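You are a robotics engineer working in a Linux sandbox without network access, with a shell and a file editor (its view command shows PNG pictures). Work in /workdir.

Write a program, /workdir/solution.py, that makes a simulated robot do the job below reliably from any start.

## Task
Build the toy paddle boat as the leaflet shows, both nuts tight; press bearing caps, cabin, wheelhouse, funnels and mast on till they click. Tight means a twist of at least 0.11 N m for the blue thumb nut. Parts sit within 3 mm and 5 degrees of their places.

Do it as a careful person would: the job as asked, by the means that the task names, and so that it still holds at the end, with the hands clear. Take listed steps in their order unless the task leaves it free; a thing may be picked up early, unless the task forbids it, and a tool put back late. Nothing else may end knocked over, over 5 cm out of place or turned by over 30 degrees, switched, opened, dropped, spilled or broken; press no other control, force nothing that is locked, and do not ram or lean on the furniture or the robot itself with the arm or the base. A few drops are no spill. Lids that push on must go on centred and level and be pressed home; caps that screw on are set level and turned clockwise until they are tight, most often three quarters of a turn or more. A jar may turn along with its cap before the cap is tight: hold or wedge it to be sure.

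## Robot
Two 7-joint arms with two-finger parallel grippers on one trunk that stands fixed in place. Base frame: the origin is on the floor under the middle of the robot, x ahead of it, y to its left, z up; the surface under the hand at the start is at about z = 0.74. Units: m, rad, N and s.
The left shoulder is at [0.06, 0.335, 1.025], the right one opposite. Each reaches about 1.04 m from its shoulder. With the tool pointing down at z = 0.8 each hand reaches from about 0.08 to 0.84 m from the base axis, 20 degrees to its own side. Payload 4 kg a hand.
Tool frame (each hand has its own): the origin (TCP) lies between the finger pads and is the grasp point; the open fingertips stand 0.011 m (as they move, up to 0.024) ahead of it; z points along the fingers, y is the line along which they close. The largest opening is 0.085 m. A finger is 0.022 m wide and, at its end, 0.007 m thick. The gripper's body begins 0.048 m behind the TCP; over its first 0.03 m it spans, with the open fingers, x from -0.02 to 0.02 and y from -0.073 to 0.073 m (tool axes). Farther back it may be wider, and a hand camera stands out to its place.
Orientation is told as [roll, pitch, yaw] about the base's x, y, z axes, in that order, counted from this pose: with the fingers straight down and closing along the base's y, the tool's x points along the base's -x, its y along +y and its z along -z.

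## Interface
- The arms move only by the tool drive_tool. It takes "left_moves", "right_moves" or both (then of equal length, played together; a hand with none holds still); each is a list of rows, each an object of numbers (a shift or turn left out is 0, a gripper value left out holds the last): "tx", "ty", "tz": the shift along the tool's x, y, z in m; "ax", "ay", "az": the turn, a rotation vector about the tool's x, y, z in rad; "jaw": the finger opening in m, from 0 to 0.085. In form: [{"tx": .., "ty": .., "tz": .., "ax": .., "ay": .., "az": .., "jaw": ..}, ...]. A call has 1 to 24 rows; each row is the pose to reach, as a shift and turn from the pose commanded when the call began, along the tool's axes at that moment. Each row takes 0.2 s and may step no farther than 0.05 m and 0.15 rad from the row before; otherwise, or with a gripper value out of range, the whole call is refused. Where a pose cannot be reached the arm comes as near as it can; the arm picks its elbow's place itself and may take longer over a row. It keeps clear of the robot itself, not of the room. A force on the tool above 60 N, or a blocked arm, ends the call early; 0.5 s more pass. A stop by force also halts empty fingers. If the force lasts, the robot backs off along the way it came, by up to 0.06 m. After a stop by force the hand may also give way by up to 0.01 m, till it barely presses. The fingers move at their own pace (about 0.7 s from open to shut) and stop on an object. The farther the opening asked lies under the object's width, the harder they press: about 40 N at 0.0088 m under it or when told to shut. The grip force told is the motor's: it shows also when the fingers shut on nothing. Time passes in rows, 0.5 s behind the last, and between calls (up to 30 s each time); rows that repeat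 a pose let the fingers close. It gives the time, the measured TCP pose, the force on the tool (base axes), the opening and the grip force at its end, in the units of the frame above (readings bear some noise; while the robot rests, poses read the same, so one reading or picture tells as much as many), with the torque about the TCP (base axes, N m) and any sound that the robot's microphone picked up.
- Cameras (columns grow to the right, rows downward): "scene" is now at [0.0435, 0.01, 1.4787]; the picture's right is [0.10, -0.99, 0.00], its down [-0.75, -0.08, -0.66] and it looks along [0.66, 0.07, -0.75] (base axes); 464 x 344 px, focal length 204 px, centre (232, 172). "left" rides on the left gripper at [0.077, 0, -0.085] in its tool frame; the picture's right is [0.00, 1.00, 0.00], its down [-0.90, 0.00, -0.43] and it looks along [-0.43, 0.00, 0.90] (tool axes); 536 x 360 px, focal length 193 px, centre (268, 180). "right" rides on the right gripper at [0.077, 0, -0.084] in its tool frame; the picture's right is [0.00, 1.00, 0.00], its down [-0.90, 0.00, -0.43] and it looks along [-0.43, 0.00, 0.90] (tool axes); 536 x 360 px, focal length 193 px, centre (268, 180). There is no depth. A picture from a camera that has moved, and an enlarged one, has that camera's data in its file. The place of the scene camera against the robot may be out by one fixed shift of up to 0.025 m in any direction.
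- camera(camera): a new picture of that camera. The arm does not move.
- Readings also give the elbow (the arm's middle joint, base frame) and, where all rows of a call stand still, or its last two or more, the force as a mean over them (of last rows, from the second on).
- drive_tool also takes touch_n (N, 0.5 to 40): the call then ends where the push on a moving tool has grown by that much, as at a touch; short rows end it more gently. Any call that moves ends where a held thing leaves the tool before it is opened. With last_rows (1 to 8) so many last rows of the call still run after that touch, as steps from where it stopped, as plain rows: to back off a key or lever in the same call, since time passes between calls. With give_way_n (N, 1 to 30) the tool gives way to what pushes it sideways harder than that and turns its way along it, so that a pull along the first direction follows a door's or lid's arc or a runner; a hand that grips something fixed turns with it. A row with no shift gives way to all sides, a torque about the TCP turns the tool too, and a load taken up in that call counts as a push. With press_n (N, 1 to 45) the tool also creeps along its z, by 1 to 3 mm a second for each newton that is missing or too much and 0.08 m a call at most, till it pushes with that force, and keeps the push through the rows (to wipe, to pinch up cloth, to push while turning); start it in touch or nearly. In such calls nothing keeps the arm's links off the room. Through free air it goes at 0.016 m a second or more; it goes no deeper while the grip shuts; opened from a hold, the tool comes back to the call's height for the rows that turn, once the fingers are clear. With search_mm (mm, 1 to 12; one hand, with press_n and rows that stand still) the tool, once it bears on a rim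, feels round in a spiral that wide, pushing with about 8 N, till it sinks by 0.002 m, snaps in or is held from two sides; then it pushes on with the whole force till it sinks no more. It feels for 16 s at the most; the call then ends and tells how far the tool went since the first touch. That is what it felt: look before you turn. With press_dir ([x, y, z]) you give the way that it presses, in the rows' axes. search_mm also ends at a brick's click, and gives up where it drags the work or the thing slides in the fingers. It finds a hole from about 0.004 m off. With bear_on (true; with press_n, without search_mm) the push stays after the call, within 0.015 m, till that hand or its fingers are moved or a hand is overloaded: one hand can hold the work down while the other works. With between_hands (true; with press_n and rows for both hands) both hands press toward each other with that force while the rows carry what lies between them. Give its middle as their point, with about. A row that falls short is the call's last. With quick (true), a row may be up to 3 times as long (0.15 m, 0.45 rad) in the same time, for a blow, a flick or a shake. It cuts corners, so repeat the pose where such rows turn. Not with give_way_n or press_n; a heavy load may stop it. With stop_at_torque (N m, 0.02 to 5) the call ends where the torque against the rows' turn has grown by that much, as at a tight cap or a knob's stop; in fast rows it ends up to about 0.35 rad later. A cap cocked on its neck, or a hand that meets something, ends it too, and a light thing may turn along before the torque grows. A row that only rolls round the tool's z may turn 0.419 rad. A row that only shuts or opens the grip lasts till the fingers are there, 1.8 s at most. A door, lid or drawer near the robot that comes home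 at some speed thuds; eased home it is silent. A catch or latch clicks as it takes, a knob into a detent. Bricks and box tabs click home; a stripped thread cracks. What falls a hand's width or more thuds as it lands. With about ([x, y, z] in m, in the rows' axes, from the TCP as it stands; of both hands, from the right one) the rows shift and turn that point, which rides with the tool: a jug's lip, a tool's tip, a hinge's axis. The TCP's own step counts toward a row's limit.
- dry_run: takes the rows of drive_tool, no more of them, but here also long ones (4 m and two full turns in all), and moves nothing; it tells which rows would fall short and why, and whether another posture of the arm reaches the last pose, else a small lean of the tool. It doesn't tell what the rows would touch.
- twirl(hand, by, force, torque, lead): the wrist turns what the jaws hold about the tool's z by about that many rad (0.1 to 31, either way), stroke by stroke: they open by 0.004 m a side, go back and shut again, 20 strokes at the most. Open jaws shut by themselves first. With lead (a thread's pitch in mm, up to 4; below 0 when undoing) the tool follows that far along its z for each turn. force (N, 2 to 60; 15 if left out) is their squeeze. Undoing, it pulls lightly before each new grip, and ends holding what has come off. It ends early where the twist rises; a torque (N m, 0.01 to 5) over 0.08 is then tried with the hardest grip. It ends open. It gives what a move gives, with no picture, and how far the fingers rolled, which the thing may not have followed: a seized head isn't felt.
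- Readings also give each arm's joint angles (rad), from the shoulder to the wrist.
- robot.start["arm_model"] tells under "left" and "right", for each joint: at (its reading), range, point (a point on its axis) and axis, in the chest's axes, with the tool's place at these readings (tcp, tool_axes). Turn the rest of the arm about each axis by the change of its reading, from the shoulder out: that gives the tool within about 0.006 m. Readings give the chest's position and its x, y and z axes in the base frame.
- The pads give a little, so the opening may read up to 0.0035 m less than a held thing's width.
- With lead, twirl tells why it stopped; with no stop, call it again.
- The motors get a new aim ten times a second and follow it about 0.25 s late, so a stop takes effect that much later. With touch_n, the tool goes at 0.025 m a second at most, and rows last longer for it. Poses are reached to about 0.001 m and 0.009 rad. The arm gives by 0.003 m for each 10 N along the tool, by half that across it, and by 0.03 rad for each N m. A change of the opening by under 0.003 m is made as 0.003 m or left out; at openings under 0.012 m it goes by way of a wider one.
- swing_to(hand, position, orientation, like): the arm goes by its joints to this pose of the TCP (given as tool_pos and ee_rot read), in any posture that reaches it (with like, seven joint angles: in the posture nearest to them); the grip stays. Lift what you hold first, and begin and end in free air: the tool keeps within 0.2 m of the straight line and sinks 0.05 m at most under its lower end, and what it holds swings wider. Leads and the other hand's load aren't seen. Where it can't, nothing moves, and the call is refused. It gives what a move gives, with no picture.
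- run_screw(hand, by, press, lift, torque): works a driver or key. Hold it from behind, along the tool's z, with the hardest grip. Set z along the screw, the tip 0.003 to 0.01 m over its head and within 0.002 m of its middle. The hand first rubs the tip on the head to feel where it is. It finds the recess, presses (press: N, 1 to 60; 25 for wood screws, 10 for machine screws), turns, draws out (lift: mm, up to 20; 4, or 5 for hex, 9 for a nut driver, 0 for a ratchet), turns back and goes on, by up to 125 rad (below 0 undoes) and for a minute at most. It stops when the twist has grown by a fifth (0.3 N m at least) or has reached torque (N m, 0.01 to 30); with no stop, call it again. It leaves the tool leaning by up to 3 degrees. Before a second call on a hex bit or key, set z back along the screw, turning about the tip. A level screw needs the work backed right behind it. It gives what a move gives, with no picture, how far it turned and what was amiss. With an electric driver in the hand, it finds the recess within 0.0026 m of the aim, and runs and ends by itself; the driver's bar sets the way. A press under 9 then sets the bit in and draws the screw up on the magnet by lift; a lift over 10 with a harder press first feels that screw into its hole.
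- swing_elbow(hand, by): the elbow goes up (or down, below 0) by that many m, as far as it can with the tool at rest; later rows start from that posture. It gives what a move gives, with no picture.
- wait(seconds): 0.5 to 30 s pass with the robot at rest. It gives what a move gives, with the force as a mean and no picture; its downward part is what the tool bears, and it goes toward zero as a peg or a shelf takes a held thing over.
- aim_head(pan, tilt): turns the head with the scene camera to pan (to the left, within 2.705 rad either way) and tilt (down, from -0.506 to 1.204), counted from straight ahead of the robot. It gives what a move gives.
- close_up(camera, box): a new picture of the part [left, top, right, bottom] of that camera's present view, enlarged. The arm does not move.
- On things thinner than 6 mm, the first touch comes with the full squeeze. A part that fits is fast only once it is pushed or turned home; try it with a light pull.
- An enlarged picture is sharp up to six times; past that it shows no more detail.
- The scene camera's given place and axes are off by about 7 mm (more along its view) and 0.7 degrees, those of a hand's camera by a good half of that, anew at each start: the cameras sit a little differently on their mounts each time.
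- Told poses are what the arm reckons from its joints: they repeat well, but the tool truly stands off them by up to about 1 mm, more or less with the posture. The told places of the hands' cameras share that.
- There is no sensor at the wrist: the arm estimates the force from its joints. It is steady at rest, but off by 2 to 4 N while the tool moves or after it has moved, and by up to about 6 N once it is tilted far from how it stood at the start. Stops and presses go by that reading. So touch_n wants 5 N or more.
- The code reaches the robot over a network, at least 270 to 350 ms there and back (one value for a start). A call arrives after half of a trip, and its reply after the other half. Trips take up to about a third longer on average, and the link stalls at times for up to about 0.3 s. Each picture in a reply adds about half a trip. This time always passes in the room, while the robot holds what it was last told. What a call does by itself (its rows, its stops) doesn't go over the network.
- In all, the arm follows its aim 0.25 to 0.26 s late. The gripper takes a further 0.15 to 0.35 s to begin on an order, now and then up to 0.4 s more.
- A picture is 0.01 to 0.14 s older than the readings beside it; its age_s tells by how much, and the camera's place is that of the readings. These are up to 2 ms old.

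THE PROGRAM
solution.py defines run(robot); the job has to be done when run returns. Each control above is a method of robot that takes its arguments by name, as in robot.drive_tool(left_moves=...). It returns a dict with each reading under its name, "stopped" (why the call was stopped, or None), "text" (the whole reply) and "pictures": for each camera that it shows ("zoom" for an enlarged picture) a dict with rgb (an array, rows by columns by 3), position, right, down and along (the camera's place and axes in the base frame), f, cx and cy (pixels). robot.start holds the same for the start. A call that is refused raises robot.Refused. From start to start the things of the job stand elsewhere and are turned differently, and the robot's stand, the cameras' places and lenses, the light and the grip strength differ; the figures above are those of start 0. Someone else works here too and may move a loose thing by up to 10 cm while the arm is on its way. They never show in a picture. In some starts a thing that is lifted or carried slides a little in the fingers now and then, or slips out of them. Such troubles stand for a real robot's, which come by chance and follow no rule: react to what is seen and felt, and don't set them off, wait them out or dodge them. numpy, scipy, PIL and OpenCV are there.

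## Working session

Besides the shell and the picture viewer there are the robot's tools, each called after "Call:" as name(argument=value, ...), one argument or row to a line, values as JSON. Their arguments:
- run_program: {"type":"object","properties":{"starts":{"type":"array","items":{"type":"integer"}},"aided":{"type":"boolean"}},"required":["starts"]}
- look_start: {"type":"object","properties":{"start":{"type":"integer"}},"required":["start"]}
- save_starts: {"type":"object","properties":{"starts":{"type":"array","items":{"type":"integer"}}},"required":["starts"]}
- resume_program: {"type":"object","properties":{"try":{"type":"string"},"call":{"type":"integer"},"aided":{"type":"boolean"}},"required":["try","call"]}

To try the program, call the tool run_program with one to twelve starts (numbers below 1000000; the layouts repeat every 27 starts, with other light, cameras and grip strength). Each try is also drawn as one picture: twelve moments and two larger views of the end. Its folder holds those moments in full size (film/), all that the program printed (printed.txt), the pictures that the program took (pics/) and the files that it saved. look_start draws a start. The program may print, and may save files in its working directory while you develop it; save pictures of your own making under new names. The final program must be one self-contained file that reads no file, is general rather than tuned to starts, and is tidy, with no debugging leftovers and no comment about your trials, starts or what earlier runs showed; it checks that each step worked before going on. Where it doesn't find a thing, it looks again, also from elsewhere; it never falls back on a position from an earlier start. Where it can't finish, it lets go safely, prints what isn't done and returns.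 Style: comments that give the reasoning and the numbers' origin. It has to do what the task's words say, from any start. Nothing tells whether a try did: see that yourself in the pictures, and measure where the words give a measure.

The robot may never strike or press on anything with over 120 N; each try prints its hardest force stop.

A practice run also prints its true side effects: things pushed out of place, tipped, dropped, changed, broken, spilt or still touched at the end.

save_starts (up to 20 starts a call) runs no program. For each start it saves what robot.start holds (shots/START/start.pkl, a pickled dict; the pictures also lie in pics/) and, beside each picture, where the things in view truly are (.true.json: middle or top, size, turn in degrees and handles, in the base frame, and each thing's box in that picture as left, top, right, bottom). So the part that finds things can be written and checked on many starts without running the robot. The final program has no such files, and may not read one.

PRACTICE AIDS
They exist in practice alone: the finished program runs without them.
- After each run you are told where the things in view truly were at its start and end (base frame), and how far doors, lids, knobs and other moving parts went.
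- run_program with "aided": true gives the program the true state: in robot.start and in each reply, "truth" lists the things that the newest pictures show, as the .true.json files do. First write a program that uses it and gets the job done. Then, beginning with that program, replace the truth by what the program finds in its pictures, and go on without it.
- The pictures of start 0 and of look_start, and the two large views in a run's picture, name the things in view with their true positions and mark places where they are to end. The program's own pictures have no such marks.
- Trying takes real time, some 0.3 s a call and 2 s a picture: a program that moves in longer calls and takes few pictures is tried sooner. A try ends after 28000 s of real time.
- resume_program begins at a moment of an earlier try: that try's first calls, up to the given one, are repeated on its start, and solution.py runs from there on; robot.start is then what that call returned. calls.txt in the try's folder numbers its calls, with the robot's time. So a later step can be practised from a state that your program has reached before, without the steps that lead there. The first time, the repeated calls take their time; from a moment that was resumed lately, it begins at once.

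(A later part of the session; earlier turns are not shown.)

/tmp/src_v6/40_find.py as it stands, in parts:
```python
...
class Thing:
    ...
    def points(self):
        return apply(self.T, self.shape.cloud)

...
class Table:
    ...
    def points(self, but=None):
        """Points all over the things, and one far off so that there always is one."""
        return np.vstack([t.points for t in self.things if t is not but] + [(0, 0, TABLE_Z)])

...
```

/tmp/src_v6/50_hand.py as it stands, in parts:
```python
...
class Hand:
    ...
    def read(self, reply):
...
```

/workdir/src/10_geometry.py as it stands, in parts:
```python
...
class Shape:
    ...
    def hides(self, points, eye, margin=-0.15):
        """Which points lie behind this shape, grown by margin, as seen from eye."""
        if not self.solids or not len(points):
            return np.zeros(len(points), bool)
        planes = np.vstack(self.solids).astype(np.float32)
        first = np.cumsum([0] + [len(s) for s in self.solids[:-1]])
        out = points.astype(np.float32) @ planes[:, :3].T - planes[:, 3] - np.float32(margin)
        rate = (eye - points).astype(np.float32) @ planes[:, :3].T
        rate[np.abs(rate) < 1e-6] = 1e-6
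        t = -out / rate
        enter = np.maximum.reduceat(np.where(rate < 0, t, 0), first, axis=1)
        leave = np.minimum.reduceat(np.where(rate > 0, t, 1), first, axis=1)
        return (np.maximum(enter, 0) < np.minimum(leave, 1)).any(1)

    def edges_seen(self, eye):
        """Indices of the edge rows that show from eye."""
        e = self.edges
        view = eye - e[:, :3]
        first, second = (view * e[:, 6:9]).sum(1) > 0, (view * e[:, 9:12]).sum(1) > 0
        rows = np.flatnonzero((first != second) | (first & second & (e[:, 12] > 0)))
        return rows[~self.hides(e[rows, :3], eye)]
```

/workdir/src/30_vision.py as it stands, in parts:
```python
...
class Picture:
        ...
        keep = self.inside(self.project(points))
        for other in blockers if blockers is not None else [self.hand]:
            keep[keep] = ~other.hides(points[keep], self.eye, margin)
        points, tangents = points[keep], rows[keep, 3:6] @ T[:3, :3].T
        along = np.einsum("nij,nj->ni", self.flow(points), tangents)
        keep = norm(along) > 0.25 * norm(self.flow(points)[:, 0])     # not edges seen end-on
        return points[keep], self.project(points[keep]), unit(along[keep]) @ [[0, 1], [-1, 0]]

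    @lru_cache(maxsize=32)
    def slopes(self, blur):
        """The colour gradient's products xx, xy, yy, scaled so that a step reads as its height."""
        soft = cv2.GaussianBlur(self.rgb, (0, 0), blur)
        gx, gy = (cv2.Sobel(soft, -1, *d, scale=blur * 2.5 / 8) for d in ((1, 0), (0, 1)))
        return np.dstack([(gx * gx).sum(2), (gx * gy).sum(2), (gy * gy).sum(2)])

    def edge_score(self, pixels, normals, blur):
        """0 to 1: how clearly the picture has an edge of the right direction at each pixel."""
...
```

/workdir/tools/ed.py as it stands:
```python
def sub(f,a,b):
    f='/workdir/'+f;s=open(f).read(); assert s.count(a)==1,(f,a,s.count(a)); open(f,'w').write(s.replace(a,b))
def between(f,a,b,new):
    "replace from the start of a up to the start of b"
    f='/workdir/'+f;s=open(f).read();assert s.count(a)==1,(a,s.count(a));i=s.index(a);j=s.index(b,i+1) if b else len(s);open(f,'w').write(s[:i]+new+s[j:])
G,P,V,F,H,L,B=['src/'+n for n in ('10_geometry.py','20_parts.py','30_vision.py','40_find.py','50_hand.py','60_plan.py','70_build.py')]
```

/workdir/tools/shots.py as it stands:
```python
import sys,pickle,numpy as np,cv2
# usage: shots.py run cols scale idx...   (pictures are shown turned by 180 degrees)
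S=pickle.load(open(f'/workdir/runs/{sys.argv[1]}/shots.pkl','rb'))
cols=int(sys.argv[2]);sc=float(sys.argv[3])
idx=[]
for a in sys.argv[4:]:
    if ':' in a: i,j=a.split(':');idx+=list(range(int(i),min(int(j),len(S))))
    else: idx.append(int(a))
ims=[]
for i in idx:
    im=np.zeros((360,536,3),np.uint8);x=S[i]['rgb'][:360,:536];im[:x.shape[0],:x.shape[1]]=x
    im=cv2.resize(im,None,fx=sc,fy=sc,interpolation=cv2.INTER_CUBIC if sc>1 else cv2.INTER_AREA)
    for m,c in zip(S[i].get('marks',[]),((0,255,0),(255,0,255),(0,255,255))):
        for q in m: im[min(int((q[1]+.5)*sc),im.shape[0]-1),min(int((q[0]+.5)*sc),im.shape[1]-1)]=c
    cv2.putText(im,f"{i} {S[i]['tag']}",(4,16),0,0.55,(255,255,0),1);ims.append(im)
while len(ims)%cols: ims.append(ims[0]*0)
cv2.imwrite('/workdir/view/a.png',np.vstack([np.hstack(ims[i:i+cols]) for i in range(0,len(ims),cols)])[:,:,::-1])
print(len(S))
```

```bash
cd /workdir; export OMP_NUM_THREADS=1; python3 - <<'E'
exec(open('tools/ed.py').read())
between(G,'        out = points.astype(np.float32) @ planes','    def edges_seen','''        hidden = []
        for batch in np.array_split(points, 1 + len(points) * len(planes) // 100000):      # to spare memory
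            out = batch.astype(np.float32) @ planes[:, :3].T - planes[:, 3] - np.float32(margin)
            rate = (eye - batch).astype(np.float32) @ planes[:, :3].T
            rate[np.abs(rate) < 1e-6] = 1e-6
            t = -out / rate
            enter = np.maximum.reduceat(np.where(rate < 0, t, 0), first, axis=1)
            leave = np.minimum.reduceat(np.where(rate > 0, t, 1), first, axis=1)
            hidden.append((np.maximum(enter, 0) < np.minimum(leave, 1)).any(1))
        return np.concatenate(hidden)

''')
sub(V,'@lru_cache(maxsize=32)','@lru_cache(maxsize=24)')
E
python3 /tmp/mem.py | head -12; grep -h -B6 -A12 TROUBLE runs/026_start108/log.txt | cut -c1-230 | head -120
```

```text
rss after import 87.4765625
edges 20130 skin 22365 planes 1276 95
3108 2.879351 0.05618119239807129
132 peak 131 MB 0.8s
   odd 123 MB 0.2s
133 peak 134 MB 0.6s
   odd 128 MB 0.2s
134 peak 139 MB 0.6s
   odd 133 MB 0.2s
135 peak 148 MB 0.7s
   odd 140 MB 0.2s
136 peak 158 MB 0.8s
  #75 l drive n=3 d=[0.5, 0.2, -68.1, 2.3] -> [591.  256.2 841.5] F [0.9, 0.9, -1.4] Tz -0.06 w 24.0 38.5  
  #76 l drive n=8 d=[105.7, 215.5, -0.5, -286.6] -> [637.   21.1 841.3] F [1.9, -1.0, 2.0] Tz -0.09 w 24.0 39.0  
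  #77 picture 32 zoom 1.5
* boat 0.876 [655.34  31.81 739.72] -1.284 [-0.19  0.22 -0.28] [0.87 0.36]
  #78 l drive n=2 d=[-0.3, -0.2, 0.1, -0.8] -> [637.1  21.1 840.8] F [2.7, -0.8, 1.4] Tz -0.05 w 24.0 38.8  
  #79 l drive n=2 d=[-0.1, 0.1, 35.8, 2.3] -> [636.7  21.6 804.8] F [0.4, 0.7, 0.6] Tz 0.01 w 12.3 0.1 stopped in row 2 (left hand): the held thing left the tool;  
* TROUBLE the left hand was stopped: stopped in row 2 (left hand): the held thing left the tool; the commanded pose is now the measured one
  #80 l drive n=3 d=[0.0, 0.0, 0.0, 0.0] -> [636.6  21.4 804.9] F [-0.4, 0.9, 0.7] Tz 0.01 w 12.3 0.0  
  #81 l drive n=3 d=[0.0, 0.0, 0.0, 0.0] jaw=0.016300000000000002 -> [636.6  21.4 804.9] F [-0.4, 0.6, 0.8] Tz 0.01 w 16.5 0.0  
  #82 l drive n=3 d=[-0.5, -0.2, -70.1, 1.0] -> [637.   22.  875.1] F [0.8, -0.1, 3.1] Tz 0.0 w 16.5 0.0  
  #83 r drive n=3 d=[0.0, 0.0, 0.0, 0.0] -> [ 520.2 -429.7 1009.1] F [-0.2, 1.9, 1.3] Tz -0.18 w 85.2 0.1  
  #84 l drive n=13 d=[-106.3, -411.8, -133.3, 26.8] -> [ 519.9  430.3 1010.1] F [-0.9, -1.5, -0.4] Tz -0.01 w 16.5 0.1  
  #85 l drive n=6 d=[89.5, 100.3, -91.4, 1.5] jaw=0.085 -> [ 599.5  330.5 1109.8] F [-0.2, -1.2, 1.0] Tz -0.1 w 85.2 0.0  
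  #86 picture 33 zoom 1.0
  #87 picture 34 zoom 3.2
  #88 picture 35 zoom 2.8
  #89 l drive n=7 d=[0.2, 210.2, -0.0, 0.2] jaw=0.085 -> [ 599.7  119.7 1109.9] F [1.2, -0.3, 2.1] Tz -0.18 w 85.2 0.2  
  #90 picture 36 zoom 1.0
  #91 picture 37 zoom 3.2
--
  #129 r drive n=2 d=[-6.1, 0.7, 18.9, 2.5] jaw=0.036 -> [631.1  20.4 823.6] F [0.4, 1.9, 0.0] Tz 0.08 w 36.0 0.1  
  #130 r drive touch_n=7 n=14 d=[-7.2, 0.2, 49.4, 2.5] -> [631.6  19.7 773.8] F [0.3, 2.7, 2.2] Tz -0.09 w 36.0 0.1  
  #131 r drive n=3 d=[0.0, 0.0, 0.0, 0.0] jaw=0.013 -> [632.1  19.8 775.6] F [0.0, 2.7, 6.5] Tz -0.12 w 23.7 36.5  
  #132 picture 63 zoom 5.7
* load weight 0.191 [ 0.21  0.37 -0.  ] [-1.03  0.01 -0.  ] [0.18 0.17 0.15]
* slid weight 0 0.378 [7.43 0.12 0.01] [-0.64 -0.3  -0.  ]
* TROUBLE the weight is not in the fingers as it should be
  #133 l drive n=3 d=[0.0, 0.0, 0.0, 0.0] -> [ 520.6  429.2 1010.3] F [1.3, 0.6, 2.7] Tz 0.07 w 85.2 0.1  
  #134 r drive n=3 d=[0.0, 0.0, 0.0, 0.0] -> [632.1  19.8 775.6] F [-0.2, 2.5, 6.3] Tz -0.13 w 23.7 36.3  
  #135 r drive n=2 d=[4.2, 0.3, -26.4, 1.6] -> [631.7  20.3 800.9] F [0.6, 3.1, 2.5] Tz 0.0 w 23.7 36.4  
  #136 r drive n=3 d=[6.3, -0.3, -42.1, -0.0] -> [631.6  19.5 842.7] F [-0.5, 1.5, 0.5] Tz -0.13 w 23.7 36.4  
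  #137 r drive n=2 d=[0.3, 0.4, -0.2, 0.0] -> [631.6  19.5 842.6] F [-0.3, 1.5, 0.5] Tz -0.16 w 23.7 37.4  
  #138 r drive n=3 d=[-8.0, -0.1, 54.8, 0.0] -> [632.3  20.2 787.8] F [0.8, 1.7, 0.4] Tz 0.03 w 23.7 36.4  
  #139 r drive touch_n=5 n=12 d=[-2.6, 0.1, 15.9, -0.0] -> [632.4  19.9 775.5] F [-0.6, 2.9, 3.8] Tz 0.02 w 23.7 36.4 stopped in row 11 (right hand): the force on the tool change 
  #140 r drive n=3 d=[0.0, 0.0, 0.0, 0.0] jaw=0.0287 -> [632.3  20.  775.6] F [-0.7, 3.0, 3.5] Tz 0.03 w 28.8 0.1  
  #141 r drive n=3 d=[6.8, -0.0, -44.6, 0.0] -> [632.1  19.7 820.8] F [0.6, 1.8, 1.0] Tz -0.11 w 28.5 0.1  
  #142 r drive n=2 d=[1.9, 0.1, -13.9, 0.0] -> [631.7  19.5 834.6] F [0.4, 1.9, 1.7] Tz 0.01 w 28.8 0.0  
  #143 r drive n=14 d=[-289.8, 335.5, -221.1, 514.5] -> [ 520.  -430.7 1009.8] F [1.1, 3.7, 1.3] Tz -0.22 w 28.8 0.1  
  #144 l drive n=6 d=[89.2, 99.5, -91.7, -0.6] jaw=0.085 -> [ 600.6  329.3 1109.6] F [1.2, -0.2, 2.0] Tz -0.22 w 85.2 0.0  
--
* stray 0.989 [ 1.29 -0.01  0.15]
  #187 l drive n=2 d=[1.5, -2.5, 8.8, 0.1] jaw=0.036 -> [631.1  14.5 827.1] F [3.2, -0.9, -0.4] Tz 0.11 w 36.0 0.0  
  #188 l drive touch_n=7 n=13 d=[13.2, -9.9, 42.7, -0.4] -> [631.3  14.8 781.4] F [1.8, -0.3, 0.6] Tz -0.03 w 36.0 0.0  
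  #189 l drive n=3 d=[0.0, 0.0, 0.0, 0.0] jaw=0.013 -> [631.3  14.3 781.5] F [1.4, -1.7, 1.1] Tz 0.1 w 24.0 37.4  
  #190 l drive n=4 d=[-27.6, 20.4, -89.4, 2.2] -> [631.4  13.7 877.1] F [1.3, -1.7, 1.3] Tz 0.11 w 24.0 37.4  
  #191 l drive n=18 d=[136.1, -275.3, -107.2, -1993.7] -> [ 585.5 -308.4  876.3] F [-0.4, -1.4, -0.5] Tz 0.25 w 13.2 0.0 stopped in row 18 (left hand): the held thing left the tool; ['heard: thud']
* TROUBLE the left hand was stopped: stopped in row 18 (left hand): the held thing left the tool; the commanded pose is now the measured one
  #192 l drive n=3 d=[0.0, 0.0, 0.0, 0.0] -> [ 585.5 -308.3  876.3] F [-0.6, -1.4, -0.7] Tz 0.27 w 13.2 0.1  
  #193 l drive n=3 d=[0.0, 0.0, 0.0, 0.0] jaw=0.0172 -> [ 585.5 -308.4  876.4] F [-0.3, -1.2, -0.7] Tz 0.24 w 17.1 0.0  
  #194 l drive n=3 d=[44.3, -0.5, -54.3, -0.0] -> [ 585.5 -307.8  946.3] F [0.6, -2.9, 3.3] Tz 0.16 w 17.1 0.0  
  #195 r drive n=3 d=[0.0, 0.0, 0.0, 0.0] -> [ 520.3 -429.8 1009.6] F [0.8, 2.4, 2.1] Tz -0.01 w 85.2 0.0  
  #196 l drive n=20 d=[-402.9, -475.6, -405.8, -739.6] -> [ 519.1  428.4 1010.7] F [0.4, -1.0, 1.1] Tz 0.09 w 17.1 0.1  
  #197 l drive n=6 d=[90.7, 98.3, -90.6, -1.6] jaw=0.085 -> [ 601.   330.5 1109.2] F [2.3, -0.8, -0.8] Tz 0.08 w 85.2 0.1  
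  #198 picture 93 zoom 1.0
  #199 picture 94 zoom 3.2
  #200 picture 95 zoom 2.8
  #201 l drive n=7 d=[-0.5, 210.2, -0.5, 1.0] jaw=0.085 -> [ 600.4  120.2 1109.7] F [0.2, 0.8, 0.5] Tz -0.08 w 85.2 0.1  
  #202 picture 96 zoom 1.0
  #203 picture 97 zoom 3.2
```

View /workdir/runs/026_start108/film.png

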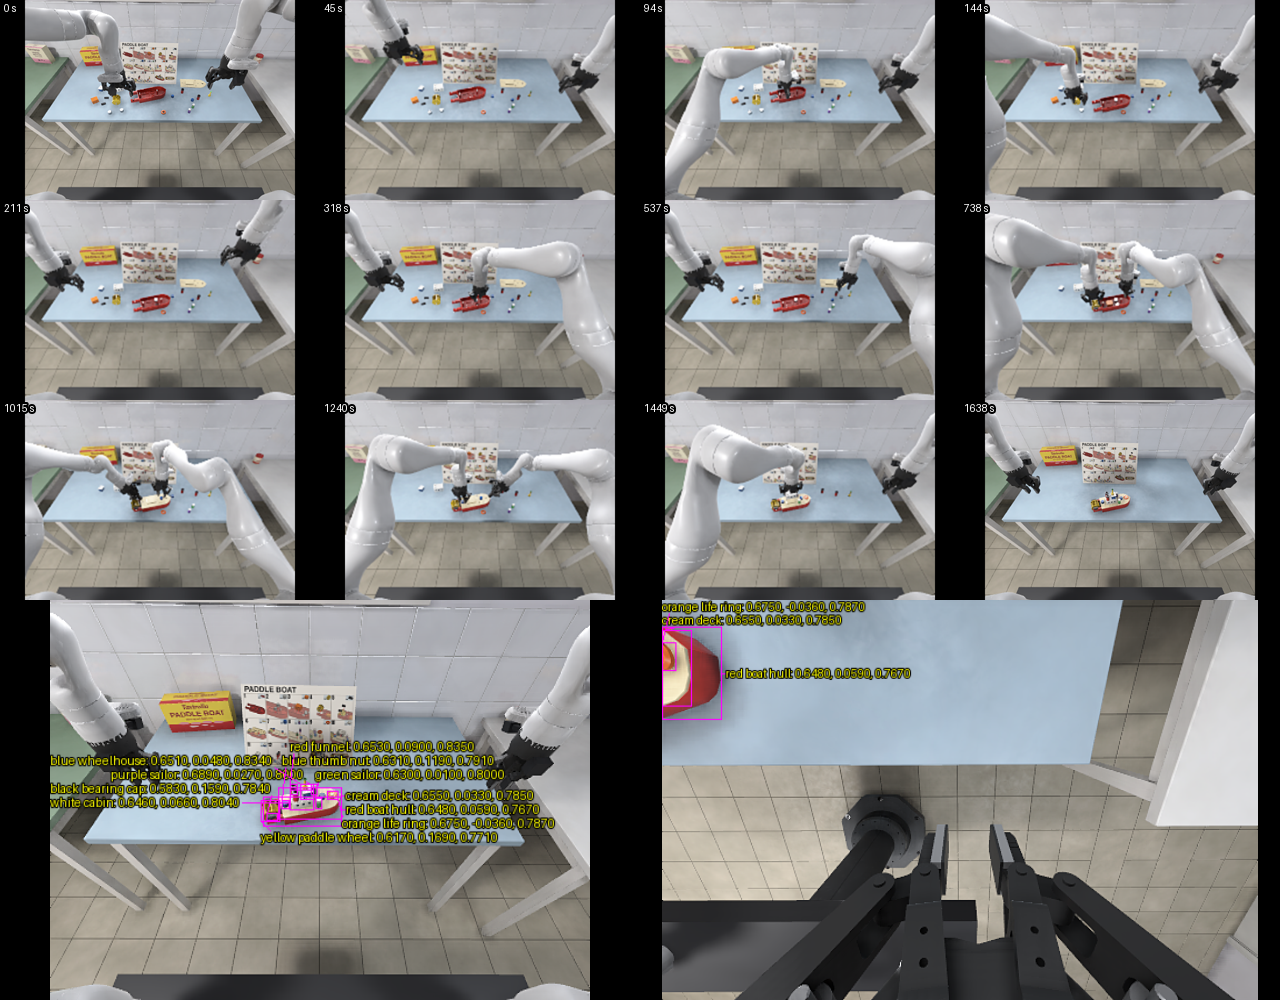

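```bash
cd /workdir; grep '^\*' runs/026_start108/log.txt | grep -v '   pose' | sed -n 10,60p | cut -c1-250; echo; for r in 122 124; do grep '^\*' runs/026_start$r/log.txt | grep -v '   pose' | grep -A9 -B3 TROUBLE | cut -c1-250; done
```

```text
* boat 0.894 [655.21  31.4  739.53] -1.284 [-0.83 -0.58 -0.47] [0.19 0.57]
* load weight 0.851 [-0.   -0.    0.08] [-0.26  0.53  0.  ] [0.14 0.12 0.29]
* fitted hull 0.802 [ 0.16 -0.06 -0.03] [-0.12 -0.11 -1.65]
* off [0.13 0.29 9.12] [-3.59 -4.68 -1.53]
* depth weight True [0.33 0.19 0.42]
* fitted weight 0.922 [-0.02 -0.04  0.27] [0.65 4.67 0.  ]
* === step 1 weight
* plan weight left 3.079 24.0 36.0 tilt 0.0 yaw -0.262 0.025
* inspect weight [(0.867, array([-0.29,  0.02,  0.04]), 0.0)]
* load weight 0.991 [ 0.07 -0.03  0.05] [-0.   -1.13  0.  ] [0.18 0.13 0.14]
* boat 0.876 [655.34  31.81 739.72] -1.284 [-0.19  0.22 -0.28] [0.87 0.36]
* TROUBLE the left hand was stopped: stopped in row 2 (left hand): the held thing left the tool; the commanded pose is now the measured one
* survey ['weight'] hull:0.54(656,32) wheel:0.58(668,305) float:0.64(674,458) cap:0.70(703,388) cap:0.68(648,394) cabin:0.52(797,317) wheelh:0.53(788,446) deck:0.60(872,-262) ring:0.67(583,-17) funnel:0.58(705,-269) nut:0.48(690,-225) nut:0.51(724,-8
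* odd weight [array([635.35,  23.05]), array([605.1 , 134.15]), array([ 953.55, -131.79]), array([ 900.48, -130.39]), array([779.89, 414.02]), array([691.52,  77.76]), array([709.69,  22.77]), array([677.8 , 134.62]), array([915.12, 299.35])]
* sight weight [635.35  23.05 760.  ] [637.66  23.74 763.15] 0.285 [ 0.14  0.02 -0.99] [637.15  23.46 751.42] 740.0
* plan weight right 11.465 24.0 36.0 tilt 0.149 yaw 0.521 0.281
* inspect weight [(0.541, array([ 1.51, -0.98,  0.03]), -2.1)]
* load weight 0.191 [ 0.21  0.37 -0.  ] [-1.03  0.01 -0.  ] [0.18 0.17 0.15]
* slid weight 0 0.378 [7.43 0.12 0.01] [-0.64 -0.3  -0.  ]
* TROUBLE the weight is not in the fingers as it should be
* survey ['weight'] hull:0.55(656,33) wheel:0.56(668,305) float:0.62(673,458) cap:0.69(704,387) cap:0.74(648,394) cabin:0.54(798,317) wheelh:0.52(788,446) deck:0.60(872,-262) ring:0.67(583,-17) funnel:0.60(705,-268) nut:0.52(690,-225) nut:0.48(724,-8
* odd weight [array([634.14,  21.1 ]), array([605.  , 135.29]), array([690.15,  83.38]), array([ 938.61, -131.15]), array([ 888.11, -130.63]), array([711.16,  18.55]), array([653.78, 185.89]), array([674.99, 145.85]), array([654.77, 267.26])]
* sight weight [634.14  21.1  760.  ] [636.47  24.77 762.67] 0.366 [ 0.84  0.04 -0.54] [632.4   21.13 758.51] 743.54
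* rescue weight left 20.6 Pinch(axis=1, width=24.0, point=array([0., 0., 4.]), slack=(0, 0, 6)) 36.0 take [-0.29  0.22 -0.93] -2.827 put [ 0.63  0.   -0.77] -0.785 [ 597.51 -319.99  760.  ] [ 0. -0. -1.]
* stray 0.989 [ 1.29 -0.01  0.15]
* TROUBLE the left hand was stopped: stopped in row 18 (left hand): the held thing left the tool; the commanded pose is now the measured one
* survey [] hull:0.58(655,32) wheel:0.58(667,304) float:0.58(674,459) cap:0.74(703,388) cap:0.77(648,394) cabin:0.53(797,317) wheelh:0.49(788,447) deck:0.61(870,-263) ring:0.64(582,-17) funnel:0.55(740,-260) nut:0.50(688,-225) nut:0.47(723,-86) mast:
* sight weight [ 713.7  -293.02  750.01] [ 717.45 -287.02  740.76] 0.399 [-0.   -0.01 -1.  ] [ 714.39 -292.35  750.06] 740.0
* plan weight right 7.768 24.0 36.0 tilt 0.0 yaw 0.259 -3.125
* inspect weight [(0.836, array([-0.14,  0.09,  0.1 ]), -0.0)]
* load weight 0.919 [0.06 0.02 0.02] [-1.34 -1.34  0.  ] [0.17 0.13 0.14]
* boat 0.93 [655.81  31.72 740.05] -1.292 [ 0.09 -0.84  1.08] [-0.49  1.05]
* load weight 0.838 [0.04 0.01 0.13] [ 0.13  1.67 -0.  ] [0.17 0.1  0.27]
* fitted hull 0.971 [ 0.03  0.36 -0.17] [-0.1   0.15 -1.38]
* off [-0.22  0.12  9.57] [-0.66 -1.49 -1.31]
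* depth weight True [-0.02  0.62  0.27]
* fitted weight 0.915 [-0.15  0.36  0.22] [ 3.04 -2.89  0.  ]
* === step 2 float
* plan float left 3.51 35.7 47.7 tilt 0.0 yaw -1.007 -1.292
* inspect float [(0.907, array([-0.03,  0.04, -0.25]), 2.14)]
* load float 0.8 [-0.34  0.    0.08] [-0.03  3.64  4.95] [0.15 0.16 0.13]
* boat 0.861 [655.85  33.19 739.77] -1.29 [ 0.07  0.85 -0.23] [0.47 0.49]
* load float 0.846 [0.12 0.03 0.29] [-0.57  3.88 -0.21] [0.11 0.14 0.2 ]
* fitted hull 0.91 [ 0.02 -0.27 -0.13] [-0.   -0.35 -0.94]
* off [ 0.08  0.2  10.11] [ 2.81 -0.31 -9.22]
* depth float True [ 0.68 -0.2  -0.09]
* fitted float 0.811 [ 0.14 -1.24  1.56] [-3.18 -0.72  0.07]
* === step 3 wheel
* plan wheel left 3.811 48.4 60.4 tilt 0.0 yaw -1.398 -1.29
* inspect wheel [(0.877, array([-0.01,  0.14, -0.12]), 1.74)]
* load wheel 0.932 [-0.37  0.14  0.03] [ 2.33 -0.17 -2.74] [0.15 0.19 0.12]

* plan weight left 3.367 24.0 36.0 tilt 0.0 yaw -0.262 -0.254
* inspect weight [(0.869, array([-0.22,  0.08,  0.15]), 0.0)]
* load weight 0.981 [-0.37 -0.01  0.05] [-0.1  -2.05 -0.  ] [0.18 0.13 0.14]
* TROUBLE the left hand was stopped: stopped in row 3 (left hand): the held thing left the tool; the commanded pose is now the measured one
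* survey [] wheel:0.57(726,248) float:0.70(638,315) cap:0.71(712,414) cap:0.68(646,415) weight:0.34(633,221) cabin:0.56(816,260) wheelh:0.59(869,362) hull:0.52(667,26) nut:0.55(747,-71) ring:0.60(576,-120) funnel:0.60(651,-175) funnel:0.56(655,-353) 
* sight weight [633.91 221.34 750.01] [648.36 222.97 747.1 ] 0.37 [ 0.01  0.   -1.  ] [634.02 221.91 750.11] 740.0
* plan weight left 7.043 24.0 36.0 tilt 0.149 yaw -0.751 0.27
* inspect weight [(0.868, array([-0.22,  0.06,  0.04]), -0.49)]
* load weight 0.954 [-0.11  0.01  0.06] [ 0.64 -1.22  0.  ] [0.15 0.14 0.14]
* boat 0.869 [669.81  25.25 739.79] -1.562 [ 1.88 -1.07  0.35] [ 0.36 -0.56]
* load weight 0.855 [0.07 0.   0.25] [-0.07 -0.1   0.  ] [0.15 0.11 0.29]
* fitted hull 0.819 [-0.25  0.21  0.03] [-0.33 -0.12 -0.59]
* off [-0.59 -0.05  8.86] [-2.58 -2.06 -0.28]
--
* plan funnel left 5.877 20.8 32.8 tilt 0.435 yaw -0.785 -0.801
* inspect funnel [(0.88, array([ 0.17, -0.14,  0.25]), -0.0)]
* load funnel 0.903 [-0.03  0.    0.14] [-0.1  -2.75  0.  ] [0.14 0.14 0.14]
* TROUBLE the left hand was stopped: stopped in row 5 (left hand): the held thing left the tool; the commanded pose is now the measured one
* survey ['funnel'] hull:0.53(672,24) funnel:0.53(655,-354) mast:0.44(701,-303)
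* odd funnel [array([ 660.83, -104.76]), array([710.43, 166.03]), array([705.14, -44.49])]
* sight funnel [ 660.83 -104.76  760.  ] [ 661.52 -105.11  765.63] 0.372 [ 0.01  0.   -1.  ] [ 661.34 -105.3   759.  ] 740.0
* rescue funnel right 59.937 Pinch(axis=1, width=18.8, point=(0, 0, 15), slack=(0, 0, 10)) 30.8 take [-0.43  0.   -0.9 ] -1.228 put [ 0.9   0.   -0.44] 0.0 [581.86 280.   750.4 ] [0.87 0.5  0.  ]
* stray 0.948 [0.56 0.58 0.19]
* sight funnel [600.81 280.   750.4 ] [596.94 280.4  751.26] 0.593 [-1.    0.04  0.06] [601.54 280.18 750.42] 740.0
* rescue funnel left 18.198 Pinch(axis=1, width=18.8, point=(0, 0, 15), slack=(0, 0, 10)) 30.8 take [-0.3   0.   -0.96] 0.001 put [ 0.94  0.   -0.35] 0.262 [ 600.81 -180.    740.  ] [-0. -0.  1.]
* stray 0.75 [ 0.42 -0.2   0.28]
* sight funnel [ 600.81 -180.    758.95] [ 599.81 -180.    778.45] 0.559 [0. 0. 1.] [ 600.25 -180.21  758.96] 740.0
* plan weight left 4.01 24.0 36.0 tilt 0.149 yaw -0.0 0.001
* inspect weight [(0.814, array([-0.07,  0.39, -0.01]), 0.0)]
* load weight 0.888 [-0.24 -0.07  0.01] [ 0.43 -0.25 -0.  ] [0.16 0.13 0.14]
* TROUBLE the left hand was stopped: stopped in row 3 (left hand): the held thing left the tool; the commanded pose is now the measured one
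* survey [] wheel:0.51(717,311) float:0.62(592,411) wheelh:0.48(697,437) cap:0.61(650,377) weight:0.42(609,375) weight:0.30(613,256) cabin:0.57(811,294) cap:0.66(770,409) deck:0.59(887,-269) ring:0.62(584,-157) funnel:0.58(710,-263) funnel:0.55(655,-
* sight weight [609.63 375.35 750.  ] [626.53 381.51 741.42] 0.402 [-0.01 -0.02 -1.  ] [609.68 374.71 750.24] 740.0
* spare [70.49 56.29]
* plan weight left 6.945 24.0 36.0 tilt 0.296 yaw -0.262 -0.783
* inspect weight [(0.807, array([ 0.06,  0.76, -0.08]), -0.0)]
* load weight 0.927 [ 0.15 -0.04  0.  ] [-1.04  0.24  0.  ] [0.14 0.13 0.14]
* boat 0.854 [653.67  27.14 739.31] -1.828 [-1.96 -0.32 -0.1 ] [-0.15 -1.19]
* load weight 0.976 [0.02 0.01 0.12] [-0.41  0.72  0.  ] [0.12 0.12 0.33]
* fitted hull 0.839 [ 0.27  0.52 -0.14] [-0.26  0.09 -0.76]
```

```bash
cd /workdir; for r in runs/026*; do echo $r; grep -h '^\* search' $r/log.txt | cut -c10- | tr '\n' ';' | cut -c1-400; echo; done; grep -h '^\* press' runs/026*/log.txt | grep True | awk '{print $3,$4}' | sort | uniq -c
```

```text
runs/026_start108
wheelhouse {} [0.16 0.12 6.82];wheelhouse {'search_mm': 3} [-0.94  0.12  0.12];funnel {} [-0.3  -0.52  2.29];funnel {} [-0.4  -0.72  1.91];

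runs/026_start110
nut {} [-0.7  -0.26  6.39];nut {} [-0.52 -0.56  6.4 ];funnel {} [-0.7  -0.81  2.44];

runs/026_start112
nut {} [ 0.42 -0.18 11.1 ];nut {'search_mm': 3} [-1.58 -0.88  6.2 ];nut {} [-0.02  0.05 10.87];nut {'search_mm': 3} [-3.02 -0.25  6.07];funnel {} [ 0.5  -0.45  7.98];funnel {'search_mm': 3} [-1.4  -1.75  0.58];mast {} [-0.17 -0.14  1.54];

runs/026_start115
deck {} [-1.5  -0.39  0.01];green sailor {} [-0.11 -0.58  0.6 ];mast {} [0.29 0.24 6.58];mast {'search_mm': 3} [-1.81  1.04  0.18];

runs/026_start117
nut {} [ 0.11 -0.35  6.39];funnel {} [-0.54 -0.32  0.34];

runs/026_start119
funnel {} [-0.48 -0.25  1.52];

runs/026_start121
funnel {} [-0.35 -0.69  8.49];funnel {'search_mm': 3} [-2.15 -1.39  2.19];funnel {} [-0.39 -0.31  2.5 ];mast {} [-0.21 -0.43  1.97];

runs/026_start122
wheelhouse {} [-0.56  0.04  1.69];funnel {} [-0.9   0.34  2.35];

runs/026_start123
nut {} [-0.59 -0.6   6.66];funnel {} [-0.82 -0.94  1.6 ];

runs/026_start124
nut {} [-0.51  0.13  6.41];nut {} [ 0.46 -0.34 10.34];nut {'search_mm': 3} [ 1.26 -4.14  5.64];funnel {} [-1.09 -0.17  0.12];funnel {} [-0.02 -0.09  1.52];

runs/026_start126
nut {} [-0.02 -0.25  6.31];nut {} [-0.2   0.27  6.39];green sailor {} [0.38 0.15 6.35];green sailor {'search_mm': 3} [-1.52 -0.95  0.45];funnel {} [-0.83 -0.53  1.66];funnel {} [-0.02  0.13  1.97];

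runs/026_start127
nut {} [-1.1  -0.13  6.63];nut {} [-0.58  0.27  6.32];green sailor {} [-0.38 -0.56  0.59];wheelhouse {} [-0.03 -0.4   8.99];wheelhouse {'search_mm': 3} [-1.63  0.9   2.89];

      5 cabin 22
      6 cabin 30
      1 cabin 38
      7 cap 14
     12 cap 22
      5 cap 30
      4 funnel 14
     10 funnel 22
      6 funnel 30
      8 mast 22
      2 mast 30
      2 wheelhouse 22
      9 wheelhouse 30
```

```bash
cd /workdir; export OMP_NUM_THREADS=1; V=1 SC=1 python3 dev/tsight.py a 026_start108:0,1 | cut -c1-150 | sort -k4 -n | tail -32; LIST=1 python3 dev/tsight.py b 026_start108:0; python3 tools/shots.py 026_start108 2 1.2 57:61
```

```text
   pose 0.22 28.72 140.1 [631.82  21.21 759.53]
   pose 0.21 28.49 140.68 [631.8   21.23 759.31]
   pose 0.22 38.53 140.75 [632.57  21.3  758.08]
   pose 0.22 30.7 142.25 [632.21  21.41 758.86]
   pose 0.24 52.75 142.42 [634.54  24.46 751.9 ]
   pose 0.24 31.32 143.17 [634.4   21.65 754.47]
   pose 0.19 26.29 144.39 [632.52  21.3  758.72]
   pose 0.22 39.41 146.35 [633.51  22.09 757.03]
   pose 0.23 43.83 146.37 [634.59  24.25 751.53]
   pose 0.22 55.51 146.42 [633.5   22.02 757.22]
   pose 0.24 41.66 148.15 [638.18  21.55 751.42]
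   pose 0.25 44.67 152.49 [636.15  21.24 751.1 ]
   pose 0.21 36.72 152.69 [634.68  22.93 752.61]
   pose 0.2 29.54 152.76 [634.92  22.91 752.34]
   pose 0.24 46.64 156.27 [635.39  23.71 751.35]
   pose 0.24 38.75 157.31 [634.98  23.21 751.72]
   pose 0.24 43.7 157.37 [635.48  23.69 751.3 ]
   pose 0.25 36.94 157.38 [636.21  21.31 751.04]
   pose 0.27 38.68 158.5 [636.46  21.72 750.9 ]
   pose 0.27 44.01 158.67 [636.71  21.69 750.48]
   pose 0.25 34.99 159.97 [636.59  21.53 750.61]
   pose 0.26 41.27 161.32 [635.76  23.77 752.64]
   pose 0.26 31.39 162.25 [636.33  23.97 752.5 ]
   pose 0.25 26.59 165.56 [636.47  22.29 749.99]
   pose 0.23 27.89 166.34 [637.05  23.07 750.13]
   pose 0.29 34.17 167.39 [637.3   22.57 750.57]
   pose 0.28 35.61 167.86 [637.21  22.55 750.43]
   pose 0.25 45.76 169.68 [636.68  23.05 751.47]
   pose 0.19 33.36 170.22 [635.9   23.15 751.98]
   pose 0.19 27.29 170.32 [635.97  23.15 751.88]
   pose 0.29 43.8 170.75 [637.35  23.53 751.59]
   pose 0.19 32.47 171.28 [636.41  23.24 751.62]
026_start108 0 weight [635.  23. 760.] 0.285 [ 0.14  0.02 -0.99] [637.  23. 751.] [57, 58, 59, 60]
207
```

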